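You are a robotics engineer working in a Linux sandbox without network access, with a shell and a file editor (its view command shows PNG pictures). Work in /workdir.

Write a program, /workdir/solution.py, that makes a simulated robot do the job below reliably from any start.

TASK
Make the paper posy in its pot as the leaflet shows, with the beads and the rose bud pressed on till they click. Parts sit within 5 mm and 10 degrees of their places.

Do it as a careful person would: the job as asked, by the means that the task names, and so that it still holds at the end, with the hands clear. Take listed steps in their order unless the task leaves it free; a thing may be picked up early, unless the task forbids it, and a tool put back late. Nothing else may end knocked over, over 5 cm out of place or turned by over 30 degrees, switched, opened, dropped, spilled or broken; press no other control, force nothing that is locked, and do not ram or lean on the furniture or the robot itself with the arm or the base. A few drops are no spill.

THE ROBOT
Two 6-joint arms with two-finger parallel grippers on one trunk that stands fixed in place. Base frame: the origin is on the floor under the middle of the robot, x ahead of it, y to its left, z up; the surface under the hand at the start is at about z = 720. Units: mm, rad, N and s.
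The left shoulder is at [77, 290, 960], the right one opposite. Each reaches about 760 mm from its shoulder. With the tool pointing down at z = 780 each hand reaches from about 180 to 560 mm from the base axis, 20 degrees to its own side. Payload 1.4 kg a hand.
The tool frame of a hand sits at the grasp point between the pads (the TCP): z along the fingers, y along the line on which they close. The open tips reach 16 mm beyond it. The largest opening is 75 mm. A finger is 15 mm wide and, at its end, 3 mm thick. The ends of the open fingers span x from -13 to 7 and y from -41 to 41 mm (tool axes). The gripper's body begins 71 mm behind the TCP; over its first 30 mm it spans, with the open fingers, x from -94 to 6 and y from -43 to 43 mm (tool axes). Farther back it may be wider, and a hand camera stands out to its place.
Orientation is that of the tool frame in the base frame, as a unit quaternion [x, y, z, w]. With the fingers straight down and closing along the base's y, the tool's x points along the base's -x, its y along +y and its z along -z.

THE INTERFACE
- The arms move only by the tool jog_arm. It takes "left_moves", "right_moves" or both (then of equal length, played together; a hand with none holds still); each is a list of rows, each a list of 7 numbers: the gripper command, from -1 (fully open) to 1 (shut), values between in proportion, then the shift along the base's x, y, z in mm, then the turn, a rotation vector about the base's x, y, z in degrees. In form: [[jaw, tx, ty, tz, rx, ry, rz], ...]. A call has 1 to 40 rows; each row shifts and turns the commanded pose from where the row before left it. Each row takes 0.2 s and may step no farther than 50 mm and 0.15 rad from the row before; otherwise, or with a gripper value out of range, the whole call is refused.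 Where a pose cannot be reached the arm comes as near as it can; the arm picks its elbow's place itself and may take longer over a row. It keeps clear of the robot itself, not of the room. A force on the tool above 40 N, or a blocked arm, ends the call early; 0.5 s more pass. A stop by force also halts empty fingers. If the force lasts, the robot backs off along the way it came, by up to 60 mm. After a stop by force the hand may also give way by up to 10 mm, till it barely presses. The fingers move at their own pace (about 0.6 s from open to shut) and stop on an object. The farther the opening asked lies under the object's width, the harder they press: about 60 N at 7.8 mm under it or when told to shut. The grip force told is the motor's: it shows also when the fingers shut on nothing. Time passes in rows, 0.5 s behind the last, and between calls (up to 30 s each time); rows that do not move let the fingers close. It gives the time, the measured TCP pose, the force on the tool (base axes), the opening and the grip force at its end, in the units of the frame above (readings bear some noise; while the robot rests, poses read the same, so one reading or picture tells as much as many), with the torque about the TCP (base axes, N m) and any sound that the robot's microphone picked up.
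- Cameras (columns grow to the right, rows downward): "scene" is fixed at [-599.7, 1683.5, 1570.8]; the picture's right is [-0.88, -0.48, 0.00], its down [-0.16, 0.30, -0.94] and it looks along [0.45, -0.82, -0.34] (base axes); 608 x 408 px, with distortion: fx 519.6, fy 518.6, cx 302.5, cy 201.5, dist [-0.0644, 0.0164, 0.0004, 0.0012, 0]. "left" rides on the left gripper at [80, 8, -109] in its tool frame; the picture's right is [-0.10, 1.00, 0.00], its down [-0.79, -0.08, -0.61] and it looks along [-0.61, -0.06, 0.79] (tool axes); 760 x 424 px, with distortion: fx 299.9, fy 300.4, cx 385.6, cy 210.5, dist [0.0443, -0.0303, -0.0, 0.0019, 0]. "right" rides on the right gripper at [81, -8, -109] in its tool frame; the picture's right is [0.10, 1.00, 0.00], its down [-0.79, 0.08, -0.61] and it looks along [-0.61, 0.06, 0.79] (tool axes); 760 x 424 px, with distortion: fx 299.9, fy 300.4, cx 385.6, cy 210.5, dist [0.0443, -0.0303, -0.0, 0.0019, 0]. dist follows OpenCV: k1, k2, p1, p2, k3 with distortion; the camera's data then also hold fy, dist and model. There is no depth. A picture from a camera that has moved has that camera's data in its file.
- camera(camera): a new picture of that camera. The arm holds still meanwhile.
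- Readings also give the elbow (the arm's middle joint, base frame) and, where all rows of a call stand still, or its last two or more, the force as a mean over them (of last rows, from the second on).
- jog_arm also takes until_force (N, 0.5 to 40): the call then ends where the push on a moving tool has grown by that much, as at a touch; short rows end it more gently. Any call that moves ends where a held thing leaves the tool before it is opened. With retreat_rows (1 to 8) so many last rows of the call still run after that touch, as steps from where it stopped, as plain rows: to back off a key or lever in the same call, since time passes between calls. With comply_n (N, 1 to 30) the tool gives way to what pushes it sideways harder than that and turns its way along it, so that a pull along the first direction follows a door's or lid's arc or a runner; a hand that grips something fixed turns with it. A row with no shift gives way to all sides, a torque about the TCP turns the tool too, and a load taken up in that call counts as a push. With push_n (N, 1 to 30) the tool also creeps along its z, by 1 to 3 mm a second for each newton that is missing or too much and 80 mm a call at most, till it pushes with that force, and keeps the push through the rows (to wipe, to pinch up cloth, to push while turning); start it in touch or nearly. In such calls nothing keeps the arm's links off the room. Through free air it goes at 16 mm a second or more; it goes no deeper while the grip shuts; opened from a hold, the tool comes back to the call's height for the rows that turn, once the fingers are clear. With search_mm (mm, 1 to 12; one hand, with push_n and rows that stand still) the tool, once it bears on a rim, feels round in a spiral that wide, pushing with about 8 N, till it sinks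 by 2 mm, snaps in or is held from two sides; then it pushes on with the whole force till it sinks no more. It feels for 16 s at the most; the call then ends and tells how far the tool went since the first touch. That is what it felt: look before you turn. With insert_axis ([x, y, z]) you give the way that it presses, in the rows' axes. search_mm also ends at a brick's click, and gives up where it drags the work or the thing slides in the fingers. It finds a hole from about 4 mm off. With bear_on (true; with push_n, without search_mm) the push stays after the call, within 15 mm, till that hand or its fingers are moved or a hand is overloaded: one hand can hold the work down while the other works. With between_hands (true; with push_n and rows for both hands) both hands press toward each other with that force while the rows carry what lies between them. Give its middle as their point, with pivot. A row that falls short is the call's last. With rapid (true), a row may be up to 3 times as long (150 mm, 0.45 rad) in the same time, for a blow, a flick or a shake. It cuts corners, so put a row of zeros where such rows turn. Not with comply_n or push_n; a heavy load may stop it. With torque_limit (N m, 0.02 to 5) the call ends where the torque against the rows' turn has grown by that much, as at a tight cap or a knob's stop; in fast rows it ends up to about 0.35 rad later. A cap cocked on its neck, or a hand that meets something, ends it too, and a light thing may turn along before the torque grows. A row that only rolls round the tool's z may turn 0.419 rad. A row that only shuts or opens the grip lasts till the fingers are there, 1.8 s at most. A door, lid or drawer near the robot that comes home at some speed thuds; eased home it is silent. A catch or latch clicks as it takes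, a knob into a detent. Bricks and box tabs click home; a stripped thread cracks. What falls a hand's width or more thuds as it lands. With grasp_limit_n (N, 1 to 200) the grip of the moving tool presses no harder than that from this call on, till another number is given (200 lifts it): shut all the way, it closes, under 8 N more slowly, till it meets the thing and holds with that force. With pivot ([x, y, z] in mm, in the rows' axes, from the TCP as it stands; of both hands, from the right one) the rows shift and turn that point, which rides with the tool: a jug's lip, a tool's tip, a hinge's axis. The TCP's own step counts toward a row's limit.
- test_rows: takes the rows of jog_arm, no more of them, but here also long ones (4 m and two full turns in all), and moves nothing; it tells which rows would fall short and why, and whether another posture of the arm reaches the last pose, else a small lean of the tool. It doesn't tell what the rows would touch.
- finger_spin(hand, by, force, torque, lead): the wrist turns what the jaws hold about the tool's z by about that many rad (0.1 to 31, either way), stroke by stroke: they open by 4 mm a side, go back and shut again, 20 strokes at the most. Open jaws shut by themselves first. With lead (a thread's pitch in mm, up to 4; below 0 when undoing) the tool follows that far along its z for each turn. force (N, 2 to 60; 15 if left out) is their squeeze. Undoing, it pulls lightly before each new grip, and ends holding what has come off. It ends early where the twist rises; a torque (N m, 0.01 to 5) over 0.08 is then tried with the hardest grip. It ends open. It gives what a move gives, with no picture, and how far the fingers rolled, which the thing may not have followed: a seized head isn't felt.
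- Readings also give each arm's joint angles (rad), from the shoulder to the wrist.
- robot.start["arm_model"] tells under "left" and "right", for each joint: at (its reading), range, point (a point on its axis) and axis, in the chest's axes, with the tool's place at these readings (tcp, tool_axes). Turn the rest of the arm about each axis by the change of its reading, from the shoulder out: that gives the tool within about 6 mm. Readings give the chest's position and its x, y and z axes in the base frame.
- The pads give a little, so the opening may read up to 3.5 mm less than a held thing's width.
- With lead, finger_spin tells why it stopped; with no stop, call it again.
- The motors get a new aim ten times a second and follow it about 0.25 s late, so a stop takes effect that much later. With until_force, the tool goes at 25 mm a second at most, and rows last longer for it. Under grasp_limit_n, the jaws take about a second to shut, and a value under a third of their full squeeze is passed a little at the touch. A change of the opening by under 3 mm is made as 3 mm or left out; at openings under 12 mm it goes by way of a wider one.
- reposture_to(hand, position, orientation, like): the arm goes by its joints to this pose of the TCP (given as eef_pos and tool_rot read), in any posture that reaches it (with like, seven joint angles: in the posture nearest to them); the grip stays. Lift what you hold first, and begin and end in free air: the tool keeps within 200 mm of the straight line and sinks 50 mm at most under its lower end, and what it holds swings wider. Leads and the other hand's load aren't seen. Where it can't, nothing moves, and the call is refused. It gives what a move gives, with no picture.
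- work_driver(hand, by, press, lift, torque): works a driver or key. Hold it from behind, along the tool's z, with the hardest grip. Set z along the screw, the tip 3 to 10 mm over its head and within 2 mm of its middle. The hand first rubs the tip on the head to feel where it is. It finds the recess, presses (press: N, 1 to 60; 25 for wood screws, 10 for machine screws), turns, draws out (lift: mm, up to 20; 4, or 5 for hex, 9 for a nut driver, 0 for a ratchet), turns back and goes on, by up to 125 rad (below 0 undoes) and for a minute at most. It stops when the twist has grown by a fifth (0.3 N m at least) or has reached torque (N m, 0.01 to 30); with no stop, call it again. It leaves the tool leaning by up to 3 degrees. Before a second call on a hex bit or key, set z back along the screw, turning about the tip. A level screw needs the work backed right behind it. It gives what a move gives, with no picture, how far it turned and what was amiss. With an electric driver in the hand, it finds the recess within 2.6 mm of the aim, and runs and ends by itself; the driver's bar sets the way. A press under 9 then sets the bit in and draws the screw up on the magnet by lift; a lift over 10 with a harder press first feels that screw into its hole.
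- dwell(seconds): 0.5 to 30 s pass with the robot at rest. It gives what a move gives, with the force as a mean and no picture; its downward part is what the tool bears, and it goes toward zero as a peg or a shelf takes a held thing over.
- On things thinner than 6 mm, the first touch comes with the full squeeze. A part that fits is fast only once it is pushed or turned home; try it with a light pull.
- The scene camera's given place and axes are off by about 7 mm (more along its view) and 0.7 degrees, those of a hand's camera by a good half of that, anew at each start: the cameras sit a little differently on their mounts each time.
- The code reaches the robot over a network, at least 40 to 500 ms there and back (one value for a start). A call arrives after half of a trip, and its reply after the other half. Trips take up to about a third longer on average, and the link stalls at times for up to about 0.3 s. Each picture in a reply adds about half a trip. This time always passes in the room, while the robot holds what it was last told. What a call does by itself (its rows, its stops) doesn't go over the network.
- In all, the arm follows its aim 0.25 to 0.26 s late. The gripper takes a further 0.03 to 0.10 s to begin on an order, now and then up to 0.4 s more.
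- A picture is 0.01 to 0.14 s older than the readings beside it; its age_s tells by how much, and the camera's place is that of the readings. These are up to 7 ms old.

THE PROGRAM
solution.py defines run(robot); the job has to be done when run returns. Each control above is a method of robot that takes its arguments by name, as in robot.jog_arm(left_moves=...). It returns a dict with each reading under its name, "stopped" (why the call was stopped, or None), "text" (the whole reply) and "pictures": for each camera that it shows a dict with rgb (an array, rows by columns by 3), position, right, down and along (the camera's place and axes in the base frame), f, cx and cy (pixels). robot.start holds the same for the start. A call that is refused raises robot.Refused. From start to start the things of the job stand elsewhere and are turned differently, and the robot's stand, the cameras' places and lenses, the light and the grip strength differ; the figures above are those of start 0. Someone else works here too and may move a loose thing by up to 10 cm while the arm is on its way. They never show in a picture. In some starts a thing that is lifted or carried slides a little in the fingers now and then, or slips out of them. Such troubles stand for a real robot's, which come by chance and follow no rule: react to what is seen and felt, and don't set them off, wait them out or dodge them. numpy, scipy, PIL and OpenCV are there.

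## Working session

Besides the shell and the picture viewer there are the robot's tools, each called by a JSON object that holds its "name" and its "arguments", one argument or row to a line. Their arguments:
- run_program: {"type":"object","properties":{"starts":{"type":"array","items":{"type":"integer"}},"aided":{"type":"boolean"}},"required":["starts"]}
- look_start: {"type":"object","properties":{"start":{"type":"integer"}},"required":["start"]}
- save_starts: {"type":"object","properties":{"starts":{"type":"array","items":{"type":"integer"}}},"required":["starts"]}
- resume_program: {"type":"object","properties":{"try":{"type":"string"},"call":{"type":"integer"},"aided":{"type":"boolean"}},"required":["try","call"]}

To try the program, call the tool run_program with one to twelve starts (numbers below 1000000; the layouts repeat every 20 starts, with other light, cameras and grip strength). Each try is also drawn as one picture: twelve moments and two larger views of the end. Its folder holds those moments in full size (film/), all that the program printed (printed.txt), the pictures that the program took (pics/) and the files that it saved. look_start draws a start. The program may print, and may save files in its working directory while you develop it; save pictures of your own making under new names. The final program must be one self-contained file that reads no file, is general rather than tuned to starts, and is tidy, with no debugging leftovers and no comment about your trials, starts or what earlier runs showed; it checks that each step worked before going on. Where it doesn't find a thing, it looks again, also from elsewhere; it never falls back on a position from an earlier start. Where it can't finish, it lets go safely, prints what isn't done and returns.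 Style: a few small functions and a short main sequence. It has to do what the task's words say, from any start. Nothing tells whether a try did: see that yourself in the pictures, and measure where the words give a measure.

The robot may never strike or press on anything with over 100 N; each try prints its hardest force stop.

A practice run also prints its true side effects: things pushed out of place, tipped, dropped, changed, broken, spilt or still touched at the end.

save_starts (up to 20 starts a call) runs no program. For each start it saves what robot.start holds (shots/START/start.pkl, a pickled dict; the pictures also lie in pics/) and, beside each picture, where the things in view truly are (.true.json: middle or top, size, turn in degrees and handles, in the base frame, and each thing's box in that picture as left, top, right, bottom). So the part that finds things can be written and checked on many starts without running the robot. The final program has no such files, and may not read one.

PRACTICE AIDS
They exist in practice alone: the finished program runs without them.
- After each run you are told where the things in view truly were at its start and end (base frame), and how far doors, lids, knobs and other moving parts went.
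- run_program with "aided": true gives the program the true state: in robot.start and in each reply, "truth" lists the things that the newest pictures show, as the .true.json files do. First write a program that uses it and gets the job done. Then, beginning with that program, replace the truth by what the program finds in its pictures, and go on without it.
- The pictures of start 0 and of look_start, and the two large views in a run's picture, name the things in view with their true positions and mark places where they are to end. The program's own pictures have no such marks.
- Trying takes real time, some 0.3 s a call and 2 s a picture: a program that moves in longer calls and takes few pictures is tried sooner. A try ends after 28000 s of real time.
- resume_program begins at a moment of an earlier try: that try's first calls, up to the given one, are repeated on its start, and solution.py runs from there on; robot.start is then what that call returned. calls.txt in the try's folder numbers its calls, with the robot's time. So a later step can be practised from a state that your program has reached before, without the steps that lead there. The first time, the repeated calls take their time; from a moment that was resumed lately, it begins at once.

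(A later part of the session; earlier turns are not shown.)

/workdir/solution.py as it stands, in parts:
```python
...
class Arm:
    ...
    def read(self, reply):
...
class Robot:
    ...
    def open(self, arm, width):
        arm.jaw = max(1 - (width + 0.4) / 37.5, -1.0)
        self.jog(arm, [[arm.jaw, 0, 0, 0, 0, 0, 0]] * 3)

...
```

```bash
cd /workdir; cat dev/src/h_plan.py dev/src/j_job.py
```

```text
# ---------------------------------------------------------------- planning

LIFT, SET_DOWN = 42, (10, 25, 42)
ANY_TURN, TILTS = range(0, 360, 15), (-25, -12, 0, 10, 20, 28, 35)


class Grip:
    """The ways to take a part: with its point contact between the fingers and depth mm from their tips, which keep
    above what lies floor mm under it, at any of the turns, tilts and leans. The part is width mm wide there and is
    squeezed with force N. An awkward grip is come to along the fingers, the others along the part's axis."""

    def __init__(self, contact, width, force, depth, turns=ANY_TURN, tilts=TILTS, floor=99.0, flips=(0,), frame=np.eye(4)):
        self.contact, self.width, self.force, self.depth, self.floor = contact, width, force, depth, floor
        self.turns, self.flips, self.frame, self.soft = turns, flips, frame, force < 8
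        self.awkward, self.lengths = False, SET_DOWN
        self.set_out(tilts, (0,))

    def set_out(self, tilts, leans):
        options = []
        for flip, lean, tilt in itertools.product(self.flips, leans, tilts):
            aside = 3.5 * np.sin(tilt * DEG) * (self.floor < 10)
            room = self.floor - 1 - (6 - abs(aside)) * np.sin(abs(tilt) * DEG) - (self.width / 2 + 5) * np.sin(abs(lean) * DEG)
            reach = np.clip(room / np.cos(tilt * DEG), min(self.depth, 1.5), self.depth)
            tool = pose(self.contact) @ about(Z, flip) @ about(X, lean) @ about(Y, -tilt) @ DOWN @ shift(-aside, 0, reach - 15)
            options.append((tool, abs(tilt) + 2 * abs(lean)))
        tools, tilts = map(np.array, zip(*options))
        self.tools = np.concatenate([self.frame @ about(Z, spin) @ tools for spin in self.turns])
        self.tilts = np.tile(tilts, len(self.turns))

    def stretched(self, leans):
        """The same grip with many more attitudes, for a part that is hard to get at."""
        grip = copy.copy(self)
        grip.awkward, grip.lengths, grip.turns = True, (10, 25), range(0, 360, 6) if self.turns is ANY_TURN else self.turns
        grip.set_out(range(-46, 57, 4), leans)
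        return grip

    def ways(self, scene, thing, holds):
        """The directions from which these holds are come to."""
        return -(thing.pose @ holds)[..., :3, 2] if self.awkward else scene.way_to(thing)


GRIPS = {
    POT: Grip((0, 0, 81), 11.6, 60, 4, tilts=(0, 15, 30, 42)),
    LEAF: Grip((0, 0, 72), 2, 25, 9, (90, 270), TILTS[2:]),
    SHORT_STEM: Grip((0, 0, 85), 3.6, 40, 9, tilts=(*TILTS, 42), floor=8.3),
    LONG_STEM: Grip((0, 0, 118), 3.6, 40, 11, tilts=(*TILTS, 42), floor=14),
    FLOWER: Grip((0, 0, 16.5), 47.4, 3, 8, range(30, 390, 60), floor=16),
    CALYX: Grip((8.2, 0, 9), 50.2, 3, 6, range(0, 360, 72), floor=9, flips=(0, 180)),
    LARGE_CUP: Grip((0, 0, 20), 56, 3, 5),
    MIDDLE_CUP: Grip((0, 0, 20), 42, 3, 4),
    SMALL_CUP: Grip((0, 0, 20), 28.6, 3, 4),
    BEAD: Grip((0, 0, 6), 15.2, 45, 3.2, tilts=TILTS[:-1], floor=5.5),
    BUD: Grip((8.5, 0, 8.3), 16.6, 15, 5, (0,), (-33, *TILTS, 42), 8.3, (0, 180), inverse(ON_ITS_SIDE))}
LEANS = {POT: (0,), FLOWER: (-6, 0, 6), CALYX: (-5, 0, 5), BUD: range(-24, 25, 6)}
AWKWARD = {shape: grip.stretched(LEANS.get(shape, (-12, -6, 0, 6, 12))) for shape, grip in GRIPS.items()}
FINGERTIPS = Grip((0, 0, 0), 0, 20, 0, tilts=(-12, 0, 10, 20))


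class Seat:
    """Where a part belongs: on its host at this pose, in one of the spins. Its foot meets the host entry mm higher,
    and it is let go higher by one of the drops."""

    def __init__(self, host, local, entry, drops=(1,), spins=ANY_TURN, clicks=False):
        self.host, self.local, self.entry, self.drops, self.spins, self.clicks = host, local, entry, drops, spins, clicks
        self.clicked = False

    @property
    def pose(self):
        return self.host.pose @ self.local

    def goals(self, drop):
        return np.array([self.pose @ shift(z=drop) @ about(Z, spin) for spin in self.spins])

    def offset(self, thing):
        """How far the thing's foot is beside and above the seat, and by how many degrees it leans."""
        within = inverse(self.pose) @ thing.pose
        return np.linalg.norm(within[:2, 3]), within[2, 3], angle_between(within[:3, 2], Z)


class Plan:
    """An arm, its grip, the tool's pose in the part's frame, the opening to come with and the part's pose at its goal."""

    def __init__(self, arm, grip, hold, opening, goal, merit):
        self.arm, self.grip, self.hold, self.opening, self.goal, self.merit = arm, grip, hold, opening, goal, merit


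def ease(space, arm, tools, opening, way, lengths):
    """How freely the hand gets to each of these poses, coming down the given way; below 0 where it can't."""
    gaps, slack = space.rate(arm, tools, opening)
    score = np.where(gaps > 0.2, np.minimum(gaps + 4.5, 8), -9)
    for length in lengths:
        live = score > 0
        moved = tools[live]
        moved[:, :3, 3] += length * np.broadcast_to(way, (*tools.shape[:-2], 3))[live]
        gaps, spare = space.rate(arm, moved, opening)
        score[live], slack[live] = np.minimum(score[live], np.where(gaps > 0.5, gaps + 1, -9)), np.minimum(slack[live], spare)
    return np.where(score > 0, score + 12 * np.minimum(slack, 0.3), -9)


def picks(scene, thing, arm, grip):
    """The holds that the arm can take on the thing: for each, how freely and with what opening."""
    if arm.held is thing and thing.pose is not None:
        return np.array([inverse(thing.local)]), np.array([12.0]), np.array([arm.opening])
    merits, openings = np.full((1, len(grip.tools)), 12.0), np.minimum(grip.width + np.array([18, 10, 6]), 75)
    if arm.held not in (None, thing) or isinstance(thing.parent, Arm) and thing.pose is not None:
        merits = -merits
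    elif thing.pose is not None:
        space, ways = scene.space(), grip.ways(scene, thing, grip.tools)
        merits = np.array([ease(space, arm, thing.pose @ grip.tools, opening, ways, grip.lengths) - 1.5 * k
                           for k, opening in enumerate(openings[:2 + grip.awkward])])
    rated = merits.max(0) - 0.05 * grip.tilts
    usable = sorted(np.flatnonzero(merits.max(0) > 0), key=lambda k: -rated[k])[:12 if grip.awkward else None]
    return grip.tools[usable], rated[usable], openings[merits.argmax(0)][usable]


def easiest_grip(scene, thing):
    """The part's usual grip, or its awkward one where that leaves more room, and the arms that can take it so."""
    for grip in (GRIPS[thing.form], AWKWARD[thing.form]):
        merits = np.array([max(picks(scene, thing, arm, grip)[1], default=-9) for arm in scene.robot.arms])
        if merits.max() > 8:
            break
    return grip, [arm for arm, merit in zip(scene.robot.arms, merits) if merit > max(merits.max() - 3, -9)]


def plan_move(scene, thing, goals, way=None, lengths=SET_DOWN, grip=None):
    """The best way to take a thing and to let it go at one of the goals, which it nears down the way; or None. A
    thing whose pose isn't known counts as free to take."""
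    grip, space, best = grip or GRIPS[thing.form], scene.space([thing]), None
    for arm in scene.robot.arms:
        holds, merits, openings = picks(scene, thing, arm, grip)
        if not len(holds):
            continue
        puts = ease(space, arm, goals @ holds[:, None], min(grip.width + 4, 75), scene.bench[:3, 2] if way is None else way, lengths)
        merit = np.minimum(merits[:, None], puts) + 0.4 * merits[:, None] + 0.2 * puts
        k, g = np.unravel_index(np.where(puts > 0, merit, -99).argmax(), merit.shape)
        if puts[k, g] > 0 and (best is None or merit[k, g] > best.merit):
            best = Plan(arm, grip, holds[k], openings[k], goals[g], merit[k, g])
    return best


def plan_fit(scene, thing, seat):
    """The best way to bring a thing to its seat, with as little drop as the fingers leave room for; or None."""
    plans = []
    for drop in seat.drops:
        plan = plan_move(scene, thing, seat.goals(drop), seat.pose[:3, 2], (8, 20, seat.entry + 20 - drop))
        if plan is not None:
            plan.merit -= 0.5 * (drop - seat.drops[0])
            plans.append(plan)
            if plan.merit > FAIR:
                break
    return max(plans, key=lambda plan: plan.merit, default=None)


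def merit_of(plan):
    return -50 if plan is None else plan.merit


def pair_off(scene, things, seats):
    """The pairs of thing and seat that are easiest all told, each with its plan; the easiest pair comes first."""
    plans = {(thing, seat): plan_fit(scene, thing, seat) for thing in things for seat in seats}
    pairs = max((list(zip(things, order)) for order in itertools.permutations(seats)),
                key=lambda pairs: sum(min(merit_of(plans[pair]), FAIR) + 0.1 * merit_of(plans[pair]) for pair in pairs))
    return [(*pair, plans[pair]) for pair in sorted(pairs, key=lambda pair: -merit_of(plans[pair]))]


FAIR = 13


@functools.lru_cache(None)
def attitudes():
    return np.array([aimed((0, 0, 0), *angles) for angles in
                     itertools.product(range(-165, 181, 15), range(-24, 73, 12), (-50, -25, 0, 25, 50))])


def viewpoints(arm, point, distances):
    """Tool poses from which the hand's camera shows the point clear of the fingers, and the camera's places."""
    rays = unit(np.array([(x, y, 1) for x, y in ((0, -0.36), (-0.5, -0.36), (0.5, -0.36))])) @ arm.mount[:3, :3].T
    offsets = np.array([arm.mount[:3, 3] + distance * ray for distance in distances for ray in rays])
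    tools = np.repeat(attitudes()[:, None], len(offsets), 1)
    tools[..., :3, 3] = point - np.einsum("aij,oj->aoi", attitudes()[:, :3, :3], offsets)
    tools = tools.reshape(-1, 4, 4)
    tools = tools[arm.slack(arm.reach(tools)) > 0.1]
    return tools, (tools @ arm.mount)[:, :3, 3]


def plan_view(scene, arm, marks, cost, without=(), postures=(), distances=(150, 190, 240, 300)):
    """Postures, the best first, from which the arm sees the marks while the other arm takes the given postures; cost
    rates the directions from the marks to the eye."""
    other, point = scene.robot.other(arm), np.mean(marks, 0)
    tools, eyes = viewpoints(arm, point, distances)
    joints = arm.reach(tools)
    costs = cost(unit(eyes - point)) + np.linalg.norm(eyes - point, axis=1) / 100 + 0.25 * abs(joints - arm.joints).max(1)
    order = np.argsort(costs)[:1200]
    order = order[scene.space((), other, postures).gap(arm, joints[order], arm.opening) > 13]
    blinds = [gripper(round(other.opening)).triangles(other.tool_at([*postures, other.joints][0])), LEAFLET.triangles(scene.leaflet)]
    blinds = np.concatenate(blinds + [thing.shape.triangles(thing.pose) for thing in scene.placed(without)
                                      if np.linalg.norm(thing.centre - point) < thing.radius + 150])
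    for mark in marks if len(order) else ():
        costs[order] += 6 / len(marks) * (cast(blinds, mark, unit(eyes[order] - mark))[0] < distances[0])
    return joints[order[np.argsort(costs[order])]]


def distance_from(arm, places):
    return np.linalg.norm((places - foot_of(arm.side)[:3, 3])[..., :2], axis=-1)


def room_on_table(scene, without):
    """Level poses all over the table, and how far each is from the table's edge, the furniture and the things."""
    spots = grid_of(np.arange(-225, 100, 10.0), np.arange(-390, 350, 10.0)).reshape(-1, 2)
    points = np.concatenate([carry(inverse(scene.bench) @ thing.pose, thing.shape.skin[::4])
                             for thing in scene.standing(without)])
    x, y = spots.T
    room = np.min([cKDTree(points[:, :2]).query(spots)[0], x + 245, 80 - x, y + 400, 345 - y], axis=0)
    return np.array([scene.bench @ shift(*spot) for spot in spots]), room


def spread_out(places, costs, apart, count):
    """The cheapest places, each that far from the cheaper ones."""
    costs = costs.copy()
    for _ in range(count):
        if np.isfinite(costs.min()):
            place = places[costs.argmin()]
            costs[np.linalg.norm(places[:, :3, 3] - place[:3, 3], axis=1) < apart] = np.inf
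            yield place


def plan_free_fit(scene, thing, seat):
    """The best way to bring a part to its seat if it could be taken anyhow."""
    with scene.imagined():
        thing.lose()
        return plan_fit(scene, thing, seat)


def plan_relay(scene, thing, onward=None):
    """A plan that sets a loose part down clear of the posy, and so that it can be taken as the onward plan needs."""
    grip, takers = easiest_grip(scene, thing)
    if not takers:
        return None
    places, room = room_on_table(scene, [thing])
    spots, space = places[:, :3, 3], scene.space([thing])
    reach = np.min([distance_from(arm, spots) for arm in takers], axis=0)
    later = distance_from(onward.arm if onward else scene.robot.right, spots)
    costs = abs(reach - 370) + 0.5 * abs(later - 370) - 4 * np.minimum(room - thing.radius, 45)
    costs[(room < thing.radius + 12) | (np.linalg.norm((spots - scene.pot_place[:3, 3])[:, :2], axis=1) < POSY_RADIUS)] = np.inf
    plans, turns = [], np.array([about(Z, angle) @ thing.rest for angle in ANY_TURN])
    for place in spread_out(places, costs, 40, 60):
        goals = place @ turns
        if onward:
            goals = goals[ease(space, onward.arm, goals @ onward.hold, onward.opening, scene.bench[:3, 2], SET_DOWN) > 7]
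        if len(goals) and (plan := plan_move(scene, thing, goals, grip=grip)):
            plans.append(plan)
            if plan.merit > FAIR or len(plans) > 3:
                break
    return max(plans, key=merit_of, default=None)


POSY_RADIUS = 135


# ---------------------------------------------------------------- the job

def steps_of(scene):
    """The leaflet's steps in their order: for each, the parts and their seats."""
    def socket(mouth, spins=ANY_TURN):
        return Seat(scene.pot, mouth @ shift(z=-22), 22, spins=spins)

    def pin(stem, height, drops, **more):
        return Seat(stem, shift(z=height), stem.height - height, drops, **more)

    rose = zip([scene.calyx, *scene.cups], (102, 105.5, 109.5, 113.5), ((2, 5, 8), (2, 5, 8), (11, 13), (10, 11)))
    return [(scene.leaves, [socket(mouth, (0, 180)) for mouth in FLAT_SOCKETS]),
            (scene.stems, [socket(mouth) for mouth in ROUND_SOCKETS]),
            (scene.flowers, [pin(stem, 75, (1.5, 3, 5), spins=range(0, 360, 60)) for stem in scene.stems]),
            (scene.beads, [pin(stem, 80, (1,), clicks=True) for stem in scene.stems]),
            ([scene.long_stem], [socket(MIDDLE_SOCKET)]),
            *[([thing], [pin(scene.long_stem, height, drops)]) for thing, height, drops in rose],
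            ([scene.bud], [pin(scene.long_stem, 117.5, (5, 7, 9), clicks=True)])]


def rehearse(scene, steps):
    """Seats the parts in thought, and tells whether the hands can do that."""
    for things, seats in steps:
        loose = things[0] in scene.loose
        for thing, seat, plan in [(*pair, None) for pair in zip(things, seats)] if loose else pair_off(scene, things, seats):
            plan = plan or loose and plan_free_fit(scene, thing, seat) or None
            note("    rehearse", thing.name, merit_of(plan), plan and plan.arm.name)
            if merit_of(plan) < 9:
                return False
            thing.attach(seat.host, seat.pose)
    return True


def choose_pot_place(scene, steps):
    """Where the pot is to stand: near the robot, with a round socket facing the right arm."""
    places, room = room_on_table(scene, scene.loose)
    spots, right, left = places[:, :3, 3], *scene.robot.arms
    crowd = sum(1 - ramp(np.linalg.norm((spots - thing.centre)[:, :2], axis=1), 90, 130) for thing in scene.loose[1:])
    costs = abs(distance_from(right, spots) - 380) + np.maximum(distance_from(left, spots) - 520, 0) + 20 * crowd
    costs += 2 * np.maximum(370 - spots[:, 0], 0) - np.minimum(room, 100)
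    for place in spread_out(places, np.where(room > 65, costs, np.inf), 25, 20):
        outward = inverse(scene.bench)[:3, :3] @ (place - foot_of(1))[:3, 3]
        place = place @ turn(Z * np.arctan2(outward[1], outward[0])) @ about(Z, 60)
        note("  pot place", place[:2, 3])
        with scene.imagined():
            for thing in scene.loose:
                thing.lose()
            scene.lay(scene.pot, place)
            for leaf, seat in zip(*steps[0]):
                leaf.attach(scene.pot, seat.pose)
            if rehearse(scene, steps[1:4]):
                return place
    raise Trouble("there is no place for the pot")


def recover(scene):
    """After trouble: notes what has slipped from the fingers, and draws the hands back."""
    robot = scene.robot
    for arm in robot.arms:
        thing = arm.held
        robot.jog(arm, [[arm.jaw, 0, 0, 0, 0, 0, 0]] * 5)
        if thing is not None and not grips(arm, arm.grip):
            thing.lose()
            arm.held = None
        if arm.held is not scene.pot:
            arm.push = np.zeros(3)
        if arm.held is None and arm.jaw > 0.99:
            robot.open(arm, min(arm.opening + 14, 75))
        if scene.space().gap(arm, arm.joints, arm.opening, arm.carried)[0] < 10:
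            back = arm.tool @ shift(z=-30) if arm.held is None else arm.tool @ pose(30 * arm.held.local[:3, 2])
            path = straight(arm, arm.tool, back)
            robot.follow(arm, [arm.joints, *path[arm.slack(path) > 0.05]])


def persist(scene, things, action):
    """Repeats an action till it tells that its work is done, finding first what is lost."""
    for _ in range(TRIES):
        try:
            for thing in [scene.pot, *things]:
                if thing.pose is None:
                    seek(scene, thing)
            if action():
                return
        except Trouble as trouble:
            note("TROUBLE", trouble)
            with contextlib.suppress(Trouble):
                recover(scene)
    raise Trouble(f"the {things[0].name} isn't done after {TRIES} tries")


TRIES = 9


def make_room(scene, thing):
    """Moves a part that lies where the posy is to stand or would be shut in by it; tells whether it is clear."""
    spot = scene.pot_place[:3, 3]
    if np.linalg.norm((thing.centre - spot)[:2]) > POSY_RADIUS - 20 and thing.parent is scene.racks:
        return True
    shift_to(scene, thing, plan_relay(scene, thing))
    return False


def pot_stands_right(scene):
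    twists = [twist_between(scene.pot.pose, scene.pot_place @ about(Z, angle)) / IN_DEGREES for angle in (0, 120, 240)]
    return min(map(np.linalg.norm, twists)) < 15 and scene.pot.parent is scene.racks


def turn_pot(scene, thing, seat):
    """Stands the pot at its place, turned so that the part can be brought to this seat."""
    goals = []
    for angle in (0, 120, 240):
        with scene.imagined():
            scene.lay(scene.pot, scene.pot_place @ about(Z, angle))
            goals.append((merit_of(plan_fit(scene, thing, seat)), scene.pot.pose))
    best = max(merit for merit, _ in goals)
    goals = np.array([goal for merit, goal in goals if merit > min(best - 1, FAIR)])
    plan = plan_move(scene, scene.pot, goals, grip=easiest_grip(scene, scene.pot)[0])
    if plan is None and isinstance(thing.parent, Arm):
        put_back(scene, thing.parent)
    else:
        shift_to(scene, scene.pot, plan)


def seated(thing, seat):
    if thing.parent is not seat.host or thing.pose is None:
        return False
    aside, height, lean = seat.offset(thing)
    return aside < 3 and abs(height) < 3 and lean < 8 and seat.clicked == seat.clicks


def seat_part(scene, thing, seat):
    """Does the next thing that brings the part to its seat, and tells whether it is there."""
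    if thing.parent is seat.host:
        (press_home if seat.clicks else push_home)(scene, thing, seat)
        return seated(thing, seat)
    plan = plan_fit(scene, thing, seat)
    if thing in scene.leaves and (merit_of(plan) < FAIR or not pot_stands_right(scene)):
        turn_pot(scene, thing, seat)
    elif thing in scene.loose and merit_of(plan) < min(10, merit_of(onward := plan_free_fit(scene, thing, seat)) - 3):
        shift_to(scene, thing, plan_relay(scene, thing, onward))
    elif plan is not None:
        fit_on(scene, thing, seat, plan)
    elif isinstance(thing.parent, Arm):
        put_back(scene, thing.parent)
    else:
        turn_pot(scene, thing, seat)
    return seated(thing, seat)


def do_step(scene, things, seats):
    while left := [thing for thing in things if not any(seated(thing, seat) for seat in seats)]:
        checkpoint(scene)
        persist(scene, left, lambda: True)
        free = [seat for seat in seats if not any(seated(thing, seat) for thing in things)]
        thing, seat, _ = pair_off(scene, left, free)[0]
        persist(scene, [thing], functools.partial(seat_part, scene, thing, seat))


def look_round(robot):
    """Calibrates the arms and finds everything."""
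    views = survey(robot)
    scene = Scene(robot, views, calibrate(robot, views))
    for thing in [thing for thing in scene.loose if not scene.find(thing, views)]:
        seek(scene, thing, views)
    scene.level(views)
    return scene


def make_posy(scene):
    steps = scene.steps
    if not hasattr(scene, "pot_place"):
        scene.pot_place = choose_pot_place(scene, steps)
        checkpoint(scene)
    if not any(leaf.parent is scene.pot for leaf in scene.leaves):
        for thing in scene.loose[1:]:
            persist(scene, [thing], functools.partial(make_room, scene, thing))
    for things, seats in steps:
        do_step(scene, things, seats)
    for arm in scene.robot.arms:
        park(scene, arm)
```

```bash
cd /workdir; cat dev/src/i_work.py dev/debug.py
```

```text
# ---------------------------------------------------------------- going and looking

def travel(scene, arm, goal, effort=500):
    """Moves the arm to a posture if there is a clear way, and tells whether there was."""
    path = route(scene.space(other=scene.robot.other(arm)), arm, goal, effort) if arm.slack(goal) > 0 else None
    if path is not None:
        arm.bias = arm.bias * (0.5 if arm.push.any() else 0)
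        scene.robot.follow(arm, path, rest=2)
    return path is not None


def go(scene, arm, goal):
    """Moves the arm to a posture; the other one goes home first if it is in the way."""
    other = scene.robot.other(arm)
    if not travel(scene, arm, goal, 100):
        if not parked(other):
            travel(scene, other, home(other))
        if not travel(scene, arm, goal, 1500):
            raise Trouble(f"there is no clear way for the {arm.name} arm")


def parked(arm):
    return abs(arm.joints - home(arm)).max() < 0.1


def park(scene, arm):
    if not parked(arm):
        go(scene, arm, home(arm))


def move_to_view(scene, arm, options):
    for joints in options[:40:2]:
        with contextlib.suppress(Trouble):
            if travel(scene, arm, joints, 120):
                return
    raise Trouble("there is no place to look from")


def overlook(scene, point, views):
    """A view of a point on the table from high up, by a free hand and from another side than these views."""
    taken = np.array([unit(view.eye - point) for view in views if view.holds(view.project(point))] + [-Z])

    def cost(directions):
        return 4 * np.maximum((directions @ taken.T).max(1) - 0.75, 0) / 0.25 + 2 * abs(directions[:, 2] - 0.85)

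    arm = min((arm for arm in scene.robot.arms if arm.held is None), key=lambda arm: distance_from(arm, point))
    park(scene, scene.robot.other(arm))
    scene.robot.open(arm, 75)
    options = plan_view(scene, arm, [point + 10 * Z], cost, distances=(260, 330, 420))
    lowest = scene.bench[2, 3] + (100 if scene.pot.pose is not None else 240)
    move_to_view(scene, arm, options[arm.tool_at(options)[:, 2, 3] > lowest])
    return scene.robot.look(arm)


def seek(scene, thing, views=()):
    """Looks for a thing from new places: round where it last was, then all over the table."""
    if thing not in scene.loose:
        raise Trouble(f"a {thing.name} has gone from its place")
    views, new = list(views), []
    spots = list(scene.spots(thing, views, 2)) if views else [(inverse(scene.bench) @ thing.last)[:2, 3]] * 3
    for spot in spots + LOOKOUTS:
        try:
            new.append(overlook(scene, carry(scene.bench, [*spot, 0]), new))
        except Trouble:
            continue
        if len(views + new) > 1 and scene.find(thing, views + new):
            shot("found", scene, new[-2:], [thing], thing.centre)
            return
    raise Trouble(f"the {thing.name} isn't to be found")


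LOOKOUTS = [(70, -300), (-130, -300), (70, 0), (70, 250), (-130, 220), (-130, -40), (190, -310), (190, 300)]


def confirm(scene, thing, views, twists, label=""):
    """Fits the thing to the views; it counts as lost if they don't show it near where it should be."""
    before = thing.pose
    support = scene.search(thing, views, twists, 0.33)
    note(label, thing.name, support, twist_between(before, thing.pose) / IN_DEGREES)
    shot(label, scene, views, [thing], thing.centre)
    if support < 0.2:
        if not isinstance(thing.parent, Arm):
            thing.lose()
        raise Trouble(f"the {thing.name} isn't where it should be")


def check_pot(scene, view):
    if best_views([view], carry(scene.pot.pose, 30 * Z), 1):
        confirm(scene, scene.pot, [view], SHIFTS, "pot")


def offsets(*ranges):
    """All twists with these values (mm and degrees), the smallest first."""
    twists = grid_of(*ranges).reshape(-1, 6)
    return twists[np.argsort(np.linalg.norm(twists, axis=1))]


STILL = (0,)
SHIFTS = offsets((-6, 0, 6), (-6, 0, 6), STILL, STILL, STILL, STILL)
SLIDES = offsets((-7, 0, 7), STILL, (-5, 0, 5), STILL, (-12, 0, 12), STILL)
SLIPS = offsets(STILL, STILL, (-4, 0, 4), STILL, STILL, STILL)
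HEIGHTS = offsets(STILL, STILL, (0, 4, 8, 13), STILL, STILL, STILL)


# ---------------------------------------------------------------- taking and setting down

HELD_GIVE, SOFT_GIVE = (1.2, 0.3, 1.2, 1, 4, 1), (1.2, 0.6, 1.2, 3, 4, 4)
CLAMPED = np.array([0, 1, 0, 1, 0, 1])
SEATED_GIVE = (0.3, 0.3, 0.4, 1.5, 1.5, 2)
POT_WEIGHT = 7


def grips(arm, grip):
    """Whether the fingers stand as far apart as the part is wide."""
    return max(0.3 * grip.width, grip.width - (0.45 * grip.width if grip.soft else 4.5)) < arm.opening < grip.width + 2.5


def take(scene, thing, plan):
    """Grips the thing after a close look at it."""
    robot, arm, way = scene.robot, plan.arm, plan.grip.ways(scene, thing, plan.hold)
    park(scene, robot.other(arm))
    robot.open(arm, plan.opening)
    go(scene, arm, arm.reach(pose(way * plan.grip.lengths[-1]) @ thing.pose @ plan.hold))
    twists = SHIFTS if thing in scene.loose else SHIFTS[:1]
    confirm(scene, thing, [robot.look(arm)], twists, "seen")
    robot.settle(arm, pose(way * 14) @ thing.pose @ plan.hold, 1.5)
    confirm(scene, thing, [robot.look(arm)], twists, "close")
    tool = thing.pose @ plan.hold
    miss = robot.settle(arm, tool, 0.9)
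    robot.shut(arm, plan.grip.force)
    note("gripped", miss, arm.opening, twist_between(tool, arm.tool)[:3])
    if not grips(arm, plan.grip):
        raise Trouble(f"the fingers missed the {thing.name}")
    thing.last = thing.pose
    off = (carry(inverse(arm.tool), carry(tool, 12 * Z)) - 12 * Z) * [1, 0, 1]
    thing.attach(arm, arm.tool @ pose(off) @ inverse(plan.hold), SOFT_GIVE if plan.grip.soft else HELD_GIVE, arm.tool @ shift(z=10))
    arm.held, arm.grip = thing, plan.grip
    if plan.grip.soft:
        thing.shape = thing.form.squashed(plan.hold[:3, 1], min((arm.opening + 0.3) / plan.grip.width, 1))
        thing.forms.append(thing.shape)


def lift(scene, arm, height):
    up = scene.bench[:3, 2]
    arm.push = up * POT_WEIGHT * (arm.held is scene.pot)
    lifted = arm.tool @ shift(z=-arm.grip.lengths[-1]) if arm.grip.awkward else pose(up * height) @ arm.tool
    scene.robot.settle(arm, lifted, 4)
    note("lifted", arm.opening)
    if arm.held.form is not LEAF:
        confirm(scene, arm.held, [scene.robot.look(arm)], SLIDES, "lifted")


def let_go(scene, arm, way, length):
    """Opens the fingers a little and draws them off along the way."""
    arm.held = None
    scene.robot.open(arm, min(arm.grip.width + 3, 75))
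    scene.robot.follow(arm, straight(arm, arm.tool, pose(way * length) @ arm.tool), rest=2)


def set_down(scene, arm, goal, height):
    robot, thing, up = scene.robot, arm.held, scene.bench[:3, 2]
    go(scene, arm, arm.reach(pose(up * height) @ goal @ inverse(thing.local)))
    confirm(scene, thing, [robot.look(arm)], SLIDES, "carried")
    tool = goal @ inverse(thing.local)
    robot.settle(arm, pose(up * 5) @ tool, 2)
    if arm.push.any():
        robot.follow(arm, straight(arm, arm.tool, tool, 2))
        arm.push, arm.bias = np.zeros(3), np.zeros(6)
    robot.settle(arm, tool, 1.5, tries=2)
    scene.lay(thing, goal)
    let_go(scene, arm, up, LIFT)
    confirm(scene, thing, [robot.look(arm)], SHIFTS, "set down")


def fetch(scene, thing, plan, height=LIFT):
    if plan.arm.held is not thing:
        take(scene, thing, plan)
        lift(scene, plan.arm, height)


def shift_to(scene, thing, plan):
    if plan is None:
        raise Trouble(f"there is no way to move the {thing.name}")
    note("===== move", thing.name, plan.arm.name, plan.merit, plan.goal[:2, 3])
    height = 16 if np.linalg.norm((plan.goal - thing.pose)[:3, 3]) < 25 else LIFT
    fetch(scene, thing, plan, height)
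    set_down(scene, plan.arm, plan.goal, height)


# ---------------------------------------------------------------- fitting

def press(robot, arm, tool, axis):
    """Goes on to the pose, pushing harder and harder against the axis. Tells whether it has clicked."""
    clicks, start = robot.clicks, arm.tool
    for force in range(3, 40, 3):
        left = (arm.tool - tool)[:3, 3] @ axis
        arm.push = -axis * force
        robot.follow(arm, [arm.reach(pose(max(left - 3, 0) * axis) @ tool)], rest=2)
        note("press", force, arm.force @ axis, arm.force, twist_between(tool, arm.tool)[:3] @ axis, twist_between(tool, arm.tool)[:3], robot.clicks - clicks)
        if robot.clicks > clicks:
            break
    arm.push = np.zeros(3)
    robot.follow(arm, [arm.reach(pose(max((arm.tool - tool)[:3, 3] @ axis, 0) * axis) @ tool)], rest=2)
    return robot.clicks > clicks


class Fitting:
    """One hand brings a part to its seat while the other one's camera watches from the side."""

    def __init__(self, scene, arm, seat, goal):
        self.scene, self.robot, self.thing, self.seat, self.arm = scene, scene.robot, arm.held, seat, arm
        goal = inverse(seat.pose) @ goal
        self.drop, self.spin = goal[2, 3], pose(axes=goal[:3, :3])

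    @property
    def axis(self):
        return self.seat.pose[:3, 2]

    @property
    def height(self):
        return self.seat.offset(self.thing)[1]

    def tool_for(self, height, x=0.0, y=0.0):
        return self.seat.pose @ shift(x, y, height) @ self.spin @ inverse(self.thing.local)

    def watch(self):
        scene, seat, other = self.scene, self.seat, self.robot.other(self.arm)
        tools = np.array([self.tool_for(height) for height in (seat.entry, self.drop, self.drop + 45)])
        mouth = carry(seat.pose, seat.entry * Z)
        own = unit(np.cross(self.axis, (tools[0] @ self.arm.mount)[:3, 3] - mouth))

        def cost(directions):
            return 3 * abs(directions @ self.axis - 0.3) + 8 * (1 - abs(directions @ own)) ** 2

        self.robot.open(other, 75)
        marks = [mouth + self.axis, mouth + 6 * self.axis]
        move_to_view(scene, other, plan_view(scene, other, marks, cost, [self.thing, *self.hosts()], self.arm.reach(tools)))

    def hosts(self):
        """The pot, and the stem with what is on it."""
        host = self.seat.host
        on_it = [thing for thing in self.scene.placed([self.thing]) if thing.parent is host is not self.scene.pot]
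        return list(dict.fromkeys([self.scene.pot, host, *on_it]))

    def measure(self, label=""):
        scene, thing, seat = self.scene, self.thing, self.seat
        views = own, side = self.robot.look(self.arm), self.robot.look(self.robot.other(self.arm))
        scene.pot.local = inverse(scene.bench) @ pose(scene.misplacement(own, self.hosts(), [2.5, 2.5, 1])) @ scene.pot.pose
        moved = scene.misplacement(side, self.hosts(), [3, 3, 3])
        side.camera, side.jaws = pose(-moved) @ side.camera, side.jaws - moved
        own.give, side.give = 0.3, 1.2
        if thing.parent is self.arm:
            thing.straighten(CLAMPED * (not self.arm.grip.soft))
            scene.search(thing, views, SLIDES, 0.4)
        scene.search(thing, views, SLIPS if thing.parent is self.arm else HEIGHTS)
        things = [*self.hosts(), thing]
        supports = scene.refine(things, views)
        note(label, np.round(supports, 2), (inverse(seat.pose) @ thing.pose)[:3, 3] - seat.entry * Z, "lean", seat.offset(thing)[2],
             "pot", scene.pot.pose[:3, 3], "side", moved, "in hand", twist_between(thing.first, thing.local) / IN_DEGREES if thing.parent is self.arm else "")
        shot(label, scene, views, things, carry(seat.pose, seat.entry * Z))
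        if max(supports[:-1]) < 0.2:
            scene.pot.lose()
        if max(supports[:-1]) < 0.2 or supports[-1] < 0.17:
            raise Trouble(f"the pot or the {thing.name} isn't where it should be")

    def hover(self, height, tolerance):
        across = np.diag([1, 1, 0.3]) @ self.seat.pose[:3, :3].T
        return self.robot.settle(self.arm, self.tool_for(height), tolerance, self.thing.local[:3, 3], across)

    def advance(self):
        """Goes on by a step so short that it presses only lightly where it is blocked."""
        goal = self.tool_for(max(min(self.height, self.seat.entry) - 3, self.drop))
        self.robot.follow(self.arm, straight(self.arm, self.arm.tool, goal, 1.5))
        note("  advanced", (inverse(self.seat.pose) @ self.thing.pose)[:3, 3] - self.seat.entry * Z, self.arm.force)

    def feed(self):
        """Feeds the part in; where it bears on the rim, it is rubbed round on it."""
        self.advance()
        for radius in (0.9, 1.6):
            if self.height < self.seat.entry - 1.4:
                break
            angles = np.arange(16) * np.pi / 4
            ring = radius * np.minimum(np.sin(angles / 4) * 2, 1) * np.array([np.cos(angles), np.sin(angles)])
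            self.arm.push = -2.5 * self.axis
            self.robot.follow(self.arm, self.arm.reach(np.array([self.tool_for(self.seat.entry - 1, *xy) for xy in ring.T])))
            self.arm.push = np.zeros(3)
            note("  rubbed", (inverse(self.seat.pose) @ self.thing.pose)[:3, 3] - self.seat.entry * Z, self.arm.force)
            self.advance()
        if self.height < self.seat.entry - 1.4:
            self.advance()

    def enter(self):
        entry = self.seat.entry
        go(self.scene, self.arm, self.arm.reach(self.tool_for(entry + 20)))
        check_pot(self.scene, self.robot.look(self.arm))
        self.watch()
        self.measure("above")
        for _ in range(8):
            self.hover(entry + 3, 0.8)
            self.measure("near")
            note("  hover", self.hover(entry + 1.5, 0.45))
            self.feed()
            self.measure("fed")
            aside, height, _ = self.seat.offset(self.thing)
            if height < entry - 2 and aside < 2:
                return
            self.hover(entry + 6, 2)
        raise Trouble(f"the {self.thing.name} doesn't go in")

    def lower(self):
        self.robot.settle(self.arm, self.tool_for(self.drop), 1.5, self.thing.local[:3, 3], self.axis[None], 2)
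        note("down", (inverse(self.seat.pose) @ self.thing.pose)[:3, 3], self.arm.force)

    def leave(self):
        scene, thing, seat = self.scene, self.thing, self.seat
        fingertips = carry(inverse(seat.pose), carry(self.arm.tool, 15 * Z))[2]
        thing.attach(seat.host, seat.pose @ self.spin, (0.6, 0.6, 3, 3, 3, 10))
        let_go(scene, self.arm, self.axis, max(self.drop + thing.height - fingertips + 14, 30))
        self.measure("released")
        if thing.form in (SHORT_STEM, LONG_STEM):
            thing.local = thing.local @ inverse(self.spin)
        thing.attach(seat.host, thing.pose, SEATED_GIVE)


def fit_on(scene, thing, seat, plan):
    note("===== fit", thing.name, plan.arm.name, plan.merit, "tilt", angle_between(plan.hold[:3, 2], -Z), "drop", (inverse(seat.pose) @ plan.goal)[2, 3])
    fetch(scene, thing, plan)
    fitting = Fitting(scene, plan.arm, seat, plan.goal)
    fitting.enter()
    if thing.form is BEAD:
        seat.clicked = press(scene.robot, plan.arm, fitting.tool_for(0), fitting.axis)
    else:
        fitting.lower()
    fitting.leave()


def put_back(scene, arm):
    """Stands a held leaf or stem in its rack again, by feel."""
    thing, seat = arm.held, Seat(scene.racks, inverse(scene.bench) @ arm.held.last, 21)
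    fitting = Fitting(scene, arm, seat, seat.goals(1)[0])
    note("===== put back", thing.name)
    park(scene, scene.robot.other(arm))
    go(scene, arm, arm.reach(fitting.tool_for(LIFT)))
    for _ in range(5):
        fitting.hover(seat.entry + 2, 0.5)
        fitting.feed()
        if fitting.height < seat.entry - 3:
            fitting.lower()
            thing.attach(scene.racks, seat.pose, RACKED_GIVE)
            return let_go(scene, arm, fitting.axis, LIFT + 15)
    raise Trouble(f"the {thing.name} doesn't go back into its rack")


def push_home(scene, thing, seat):
    """Takes hold of a part that is on its way in already, and brings it home."""
    goal = max(seat.goals(seat.drops[-1] / 2), key=lambda goal: goal[:3, 0] @ thing.pose[:3, 0])
    plan = plan_move(scene, thing, goal[None], seat.pose[:3, 2], (8, 20))
    if plan is None:
        raise Trouble(f"there is no way to push the {thing.name} home")
    note("===== push home", thing.name, plan.arm.name, plan.merit)
    take(scene, thing, plan)
    fitting = Fitting(scene, plan.arm, seat, plan.goal)
    fitting.watch()
    fitting.lower()
    fitting.leave()


def press_home(scene, thing, seat):
    """Presses on the top of a bead or bud with the shut fingers till it clicks."""
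    robot, axis, space = scene.robot, seat.pose[:3, 2], scene.space([thing])
    holds = shift(z=thing.height) @ FINGERTIPS.tools
    merits = np.array([ease(space, arm, seat.pose @ holds, 0, axis, (15, 30)) - 0.2 * FINGERTIPS.tilts for arm in robot.arms])
    side, which = np.unravel_index(merits.argmax(), merits.shape)
    arm, hold = robot.arms[side], holds[which]
    note("===== press home", thing.name, arm.name, merits.max(), FINGERTIPS.tilts[which])
    if merits.max() < 0:
        raise Trouble(f"there is no way to press on the {thing.name}")
    park(scene, robot.other(arm))
    robot.open(arm, 30)
    go(scene, arm, arm.reach(seat.pose @ shift(z=30) @ hold))
    view = robot.look(arm)
    check_pot(scene, view)
    confirm(scene, thing, [view], SHIFTS[:1], "over")
    robot.shut(arm, FINGERTIPS.force)
    robot.settle(arm, seat.pose @ shift(z=seat.offset(thing)[1] + 3) @ hold, 0.8)
    seat.clicked = press(robot, arm, seat.pose @ hold, axis)
    if seat.clicked:
        thing.attach(seat.host, seat.pose, SEATED_GIVE)
    robot.follow(arm, straight(arm, arm.tool, seat.pose @ shift(z=30) @ hold))


# ---- development only
import pickle, time, os, traceback, glob, resource
LOG = open("log.txt", "w")
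TRACE, COUNT, T0, CALLS = [], [0, 0.0], time.time(), [0]
np.set_printoptions(precision=2, suppress=True, linewidth=200)
def note(*a):
    print("%4d" % COUNT[1], *[np.round(x, 2) if isinstance(x, (float, np.floating)) else x for x in a], file=LOG, flush=True)
def heard(reply):
    COUNT[1] = reply["t"]
    extra = [l for l in reply["text"].split("\n") if l.strip() and not l.startswith(("t:", "left_", "right_", "chest", "left joints allow", "right joints allow"))]
    if extra or reply["stopped"]:
        note("  HEARD", reply["stopped"], extra)
def trace(arm, goal):
    TRACE.append(dict(t=COUNT[1], arm=arm.name, goal=np.array(goal), order=arm.order.copy(), motors=arm.motors.copy(), joints=arm.joints, play=arm.play,
                      heading=arm.heading.copy(), bias=arm.bias.copy(), force=arm.force, torque=arm.torque, push=arm.push.copy(), opening=arm.opening))
def packed(view):
    import cv2
    pic = dict(view.picture); pic["rgb"] = cv2.imencode(".png", pic["rgb"], [cv2.IMWRITE_PNG_COMPRESSION, 1])[1]
    return dict(arm=view.arm.name, picture=pic, posture=view.posture, camera=view.camera, tool=view.tool, jaws=view.jaws, other_hand=view.other_hand)
def shot(label, scene, views, things, centre):
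    os.makedirs("shots", exist_ok=True)
    COUNT[0] += 1
    pickle.dump(dict(label=label, views=[packed(v) for v in views], which=[scene.things.index(t) for t in things], centre=centre,
                     poses=[t.pose for t in scene.things], corners=[None if t.shape is t.form else t.shape.corners for t in scene.things],
                     local=[t.local for t in scene.things], hinge=[t.hinge for t in scene.things], give=[t.give for t in scene.things],
                     parent=[None if t.parent is None else t.parent.name if isinstance(t.parent, Arm) else scene.things.index(t.parent) for t in scene.things],
                     tools={a.name: a.tool for a in scene.robot.arms}, bench=scene.bench, leaflet=scene.leaflet, t=COUNT[1]),
                open("shots/%03d.pkl" % COUNT[0], "wb"))
    print("[%d]" % COUNT[0], file=LOG, end="")
class Counting:
    def __init__(self, link):
        self.link, self.start = link, link.start
    def __getattr__(self, name):
        def call(**k):
            CALLS[0] += 1
            return getattr(self.link, name)(**k)
        return call
def _named():
    return {id(v): k for k, v in globals().items() if isinstance(v, (Shape, type, Grip))}
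class Saver(pickle.Pickler):
    names = None
    def persistent_id(self, obj):
        return "link" if isinstance(obj, Counting) else self.names.get(id(obj)) if isinstance(obj, (Shape, type, Grip)) else None
def checkpoint(scene):
    r = scene.robot
    r.jog(r.right, [[r.right.jaw, 0, 0, 0, 0, 0, 0]])
    os.makedirs("ckpt", exist_ok=True)
    with open("ckpt/%.2f_%d.pkl" % (COUNT[1], CALLS[0]), "wb") as f:
        s = Saver(f); s.names = _named(); s.dump((scene, CALLS[0]))
    note("##### checkpoint call", CALLS[0], "real", round(time.time() - T0), "cpu", round(time.process_time()))
def restore(link):
    name = open("/workdir/dev/resume.txt").read().strip()
    class Loader(pickle.Unpickler):
        def persistent_load(self, key):
            return link if key == "link" else globals()[key]
    scene, CALLS[0] = Loader(open(name, "rb")).load()
    for arm in scene.robot.arms:
        was = arm.motors
        arm.read(link.start)
        note("resumed", name, link.start["t"], (arm.motors - was) * 1000)
    clicked = [[s.clicked for s in seats] for _, seats in scene.steps]
    scene.steps = steps_of(scene)
    for flags, (_, seats) in zip(clicked, scene.steps):
        for flag, seat in zip(flags, seats):
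            seat.clicked = flag
    return scene
_seek, SEEKS = seek, [0]
def seek(*a):
    try:
        return _seek(*a)
    except Trouble:
        SEEKS[0] += 1
        if SEEKS[0] > 0:
            raise RuntimeError("seek failed")
        raise
_survey = survey
def survey(robot):
    views = _survey(robot)
    pickle.dump(dict(start=robot.link.start, views=[dict(packed(v), picture=v.picture) for v in views]), open("survey.pkl", "wb"))
    return views
def run(link):
    link = Counting(link)
    try:
        if link.start["t"] > 0:
            scene = restore(link)
        else:
            scene = look_round(Robot(link))
            scene.steps = steps_of(scene)
            if os.path.exists("/workdir/dev/rose_only"):
                scene.pot_place = choose_pot_place(scene, scene.steps)
                for thing in scene.loose[1:]:
                    persist(scene, [thing], functools.partial(make_room, scene, thing))
                shift_to(scene, scene.pot, plan_move(scene, scene.pot, np.array([scene.pot_place @ about(Z, a) for a in (0, 120, 240)]), grip=easiest_grip(scene, scene.pot)[0]))
                scene.steps = scene.steps[4:]
        make_posy(scene)
        note("DONE")
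    except Exception:
        note(traceback.format_exc())
    pickle.dump(TRACE, open("trace.pkl", "wb"))
    note("real time", time.time() - T0, "cpu", time.process_time(), "MB", resource.getrusage(0).ru_maxrss // 1000)
```

```bash
cd /workdir; cat tools/build.sh; tools/build.sh; ls -la solution.py dev/rose_only; python -c "import ast;ast.parse(open('solution.py').read())"
```

```text
#!/bin/bash
# build.sh [run call]  -> dev solution; with arguments also sets the checkpoint to resume from
cd /workdir; cat dev/src/*.py dev/debug.py $EXTRA > solution.py; python3 -m py_compile solution.py
if [ -n "$1" ]; then ls /workdir/runs/$1/ckpt/*_$2.pkl | tee dev/resume.txt; fi
-rw-r--r-- 1 agent agent      0 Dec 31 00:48 dev/rose_only
-rw-r--r-- 1 agent agent 108754 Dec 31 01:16 solution.py
```

{"name": "run_program", "arguments": {
  "starts": [12,16,18]
}}

```text
start 12: the program ran to its end; ended at 745 s after 356 calls; force stops 0; side effects: none; picture: runs/022_start12/film.png
truly, at the start (base frame, mm): posy pot middle [493.0, -44.0, 763.0], turned 104.0 degrees; paper leaf middle [489.0, -207.0, 782.0], turned 0.0 degrees; paper leaf middle [489.0, -273.0, 782.0], turned 0.0 degrees; paper leaf middle [489.0, -339.0, 782.0], turned 0.0 degrees; short stem middle [490.0, 202.0, 770.0], turned -90.0 degrees; star flower middle [410.0, -337.0, 728.0], turned 132.0 degrees; short stem middle [490.0, 152.0, 770.0], turned -90.0 degrees; star flower middle [296.0, -351.0, 728.0], turned -169.0 degrees; short stem middle [490.0, 102.0, 770.0], turned -90.0 degrees; star flower middle [665.0, -361.0, 728.0], turned -7.0 degrees; long stem middle [490.0, 52.0, 791.0], turned -90.0 degrees; rose calyx middle [417.0, 161.0, 725.0], turned 133.0 degrees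; large petal cup middle [311.0, 0.0, 733.0], turned -179.0 degrees; middle petal cup middle [384.0, -110.0, 733.0], turned -122.0 degrees; small petal cup middle [525.0, -144.0, 732.0], turned 20.0 degrees; yellow bead middle [562.0, -269.0, 727.0], turned -140.0 degrees
truly, at the end (base frame, mm): posy pot middle [403.0, -103.0, 763.0], turned 122.0 degrees; paper leaf middle [489.0, -207.0, 782.0], turned 0.0 degrees; paper leaf middle [489.0, -273.0, 782.0], turned 0.0 degrees; paper leaf middle [489.0, -339.0, 782.0], turned 0.0 degrees; short stem middle [490.0, 202.0, 770.0], turned -90.0 degrees; star flower middle [410.0, -337.0, 728.0], turned 132.0 degrees; short stem middle [490.0, 152.0, 770.0], turned -90.0 degrees; star flower middle [296.0, -351.0, 728.0], turned -169.0 degrees; short stem middle [490.0, 102.0, 770.0], turned -90.0 degrees; star flower middle [665.0, -361.0, 728.0], turned -7.0 degrees; long stem middle [401.0, -103.0, 848.0], turned 1.0 degrees; rose calyx middle [402.0, -102.0, 890.0], turned 50.0 degrees; large petal cup middle [400.0, -104.0, 902.0], turned -94.0 degrees; middle petal cup middle [400.0, -104.0, 906.0], turned 140.0 degrees; small petal cup middle [400.0, -104.0, 910.0], turned -110.0 degrees; yellow bead middle [562.0, -269.0, 727.0], turned -140.0 degrees

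start 16: the program ran to its end; ended at 647 s after 305 calls; force stops 0; side effects: none; picture: runs/022_start16/film.png
truly, at the start (base frame, mm): posy pot middle [528.0, -204.0, 763.0], turned -5.0 degrees; paper leaf middle [539.0, -307.0, 782.0], turned 0.0 degrees; paper leaf middle [539.0, -373.0, 782.0], turned 0.0 degrees; paper leaf middle [539.0, -439.0, 782.0], turned 0.0 degrees; short stem middle [540.0, 102.0, 770.0], turned -90.0 degrees; star flower middle [319.0, -122.0, 728.0], turned -83.0 degrees; short stem middle [540.0, 52.0, 770.0], turned -90.0 degrees; star flower middle [625.0, -443.0, 728.0], turned -60.0 degrees; short stem middle [540.0, 2.0, 770.0], turned -90.0 degrees; star flower middle [483.0, -521.0, 728.0], turned 71.0 degrees; long stem middle [540.0, -48.0, 791.0], turned -90.0 degrees; rose calyx middle [393.0, -93.0, 725.0], turned 5.0 degrees; large petal cup middle [409.0, 7.0, 733.0], turned -97.0 degrees; middle petal cup middle [576.0, 150.0, 733.0], turned 176.0 degrees; small petal cup middle [418.0, -210.0, 732.0], turned -47.0 degrees; yellow bead middle [476.0, -109.0, 727.0], turned 171.0 degrees
truly, at the end (base frame, mm): posy pot middle [396.0, -100.0, 763.0], turned 0.0 degrees; paper leaf middle [539.0, -307.0, 782.0], turned 0.0 degrees; paper leaf middle [539.0, -373.0, 782.0], turned 0.0 degrees; paper leaf middle [539.0, -439.0, 782.0], turned 0.0 degrees; short stem middle [540.0, 102.0, 770.0], turned -90.0 degrees; star flower middle [365.0, 77.0, 728.0], turned 45.0 degrees; short stem middle [540.0, 52.0, 770.0], turned -90.0 degrees; star flower middle [625.0, -443.0, 728.0], turned -60.0 degrees; short stem middle [540.0, 2.0, 770.0], turned -90.0 degrees; star flower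 middle [483.0, -521.0, 728.0], turned 71.0 degrees; long stem middle [395.0, -101.0, 848.0], turned 3.0 degrees; rose calyx middle [392.0, -99.0, 890.0], turned 138.0 degrees; large petal cup middle [394.0, -101.0, 902.0], turned -123.0 degrees; middle petal cup middle [576.0, 150.0, 733.0], turned 176.0 degrees; small petal cup middle [395.0, -462.0, 732.0], turned -110.0 degrees; yellow bead middle [404.0, -311.0, 727.0], turned 130.0 degrees

start 18: the program ran to its end; ended at 937 s after 408 calls; force stops 0; side effects: py outer broken; py middle broken; picture: runs/022_start18/film.png
truly, at the start (base frame, mm): posy pot middle [573.0, -106.0, 763.0], turned -178.0 degrees; paper leaf middle [539.0, -257.0, 782.0], turned 0.0 degrees; paper leaf middle [539.0, -323.0, 782.0], turned 0.0 degrees; paper leaf middle [539.0, -389.0, 782.0], turned 0.0 degrees; short stem middle [540.0, 152.0, 770.0], turned -90.0 degrees; star flower middle [477.0, -414.0, 728.0], turned -145.0 degrees; short stem middle [540.0, 102.0, 770.0], turned -90.0 degrees; star flower middle [352.0, -453.0, 728.0], turned 91.0 degrees; short stem middle [540.0, 52.0, 770.0], turned -90.0 degrees; star flower middle [635.0, -434.0, 728.0], turned -33.0 degrees; long stem middle [540.0, 2.0, 791.0], turned -90.0 degrees; rose calyx middle [434.0, 97.0, 725.0], turned -52.0 degrees; large petal cup middle [400.0, -1.0, 733.0], turned 33.0 degrees; middle petal cup middle [434.0, -228.0, 733.0], turned -118.0 degrees; small petal cup middle [426.0, -163.0, 732.0], turned 129.0 degrees; yellow bead middle [468.0, -36.0, 727.0], turned -87.0 degrees
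truly, at the end (base frame, mm): posy pot middle [391.0, -43.0, 763.0], turned 128.0 degrees; paper leaf middle [540.0, -257.0, 782.0], turned 0.0 degrees; paper leaf middle [539.0, -323.0, 782.0], turned 0.0 degrees; paper leaf middle [539.0, -389.0, 782.0], turned 0.0 degrees; short stem middle [540.0, 152.0, 770.0], turned -90.0 degrees; star flower middle [477.0, -414.0, 728.0], turned -145.0 degrees; short stem middle [540.0, 102.0, 770.0], turned -90.0 degrees; star flower middle [352.0, -453.0, 728.0], turned 91.0 degrees; short stem middle [540.0, 52.0, 770.0], turned -90.0 degrees; star flower middle [635.0, -434.0, 728.0], turned -33.0 degrees; long stem middle [392.0, -43.0, 848.0], turned -104.0 degrees; rose calyx middle [394.0, -43.0, 890.0], turned -55.0 degrees; large petal cup middle [393.0, -41.0, 902.0], turned 84.0 degrees; middle petal cup middle [393.0, -41.0, 905.0], turned -96.0 degrees; small petal cup middle [393.0, -41.0, 908.0], turned 87.0 degrees; yellow bead middle [416.0, -442.0, 727.0], turned -173.0 degrees
```

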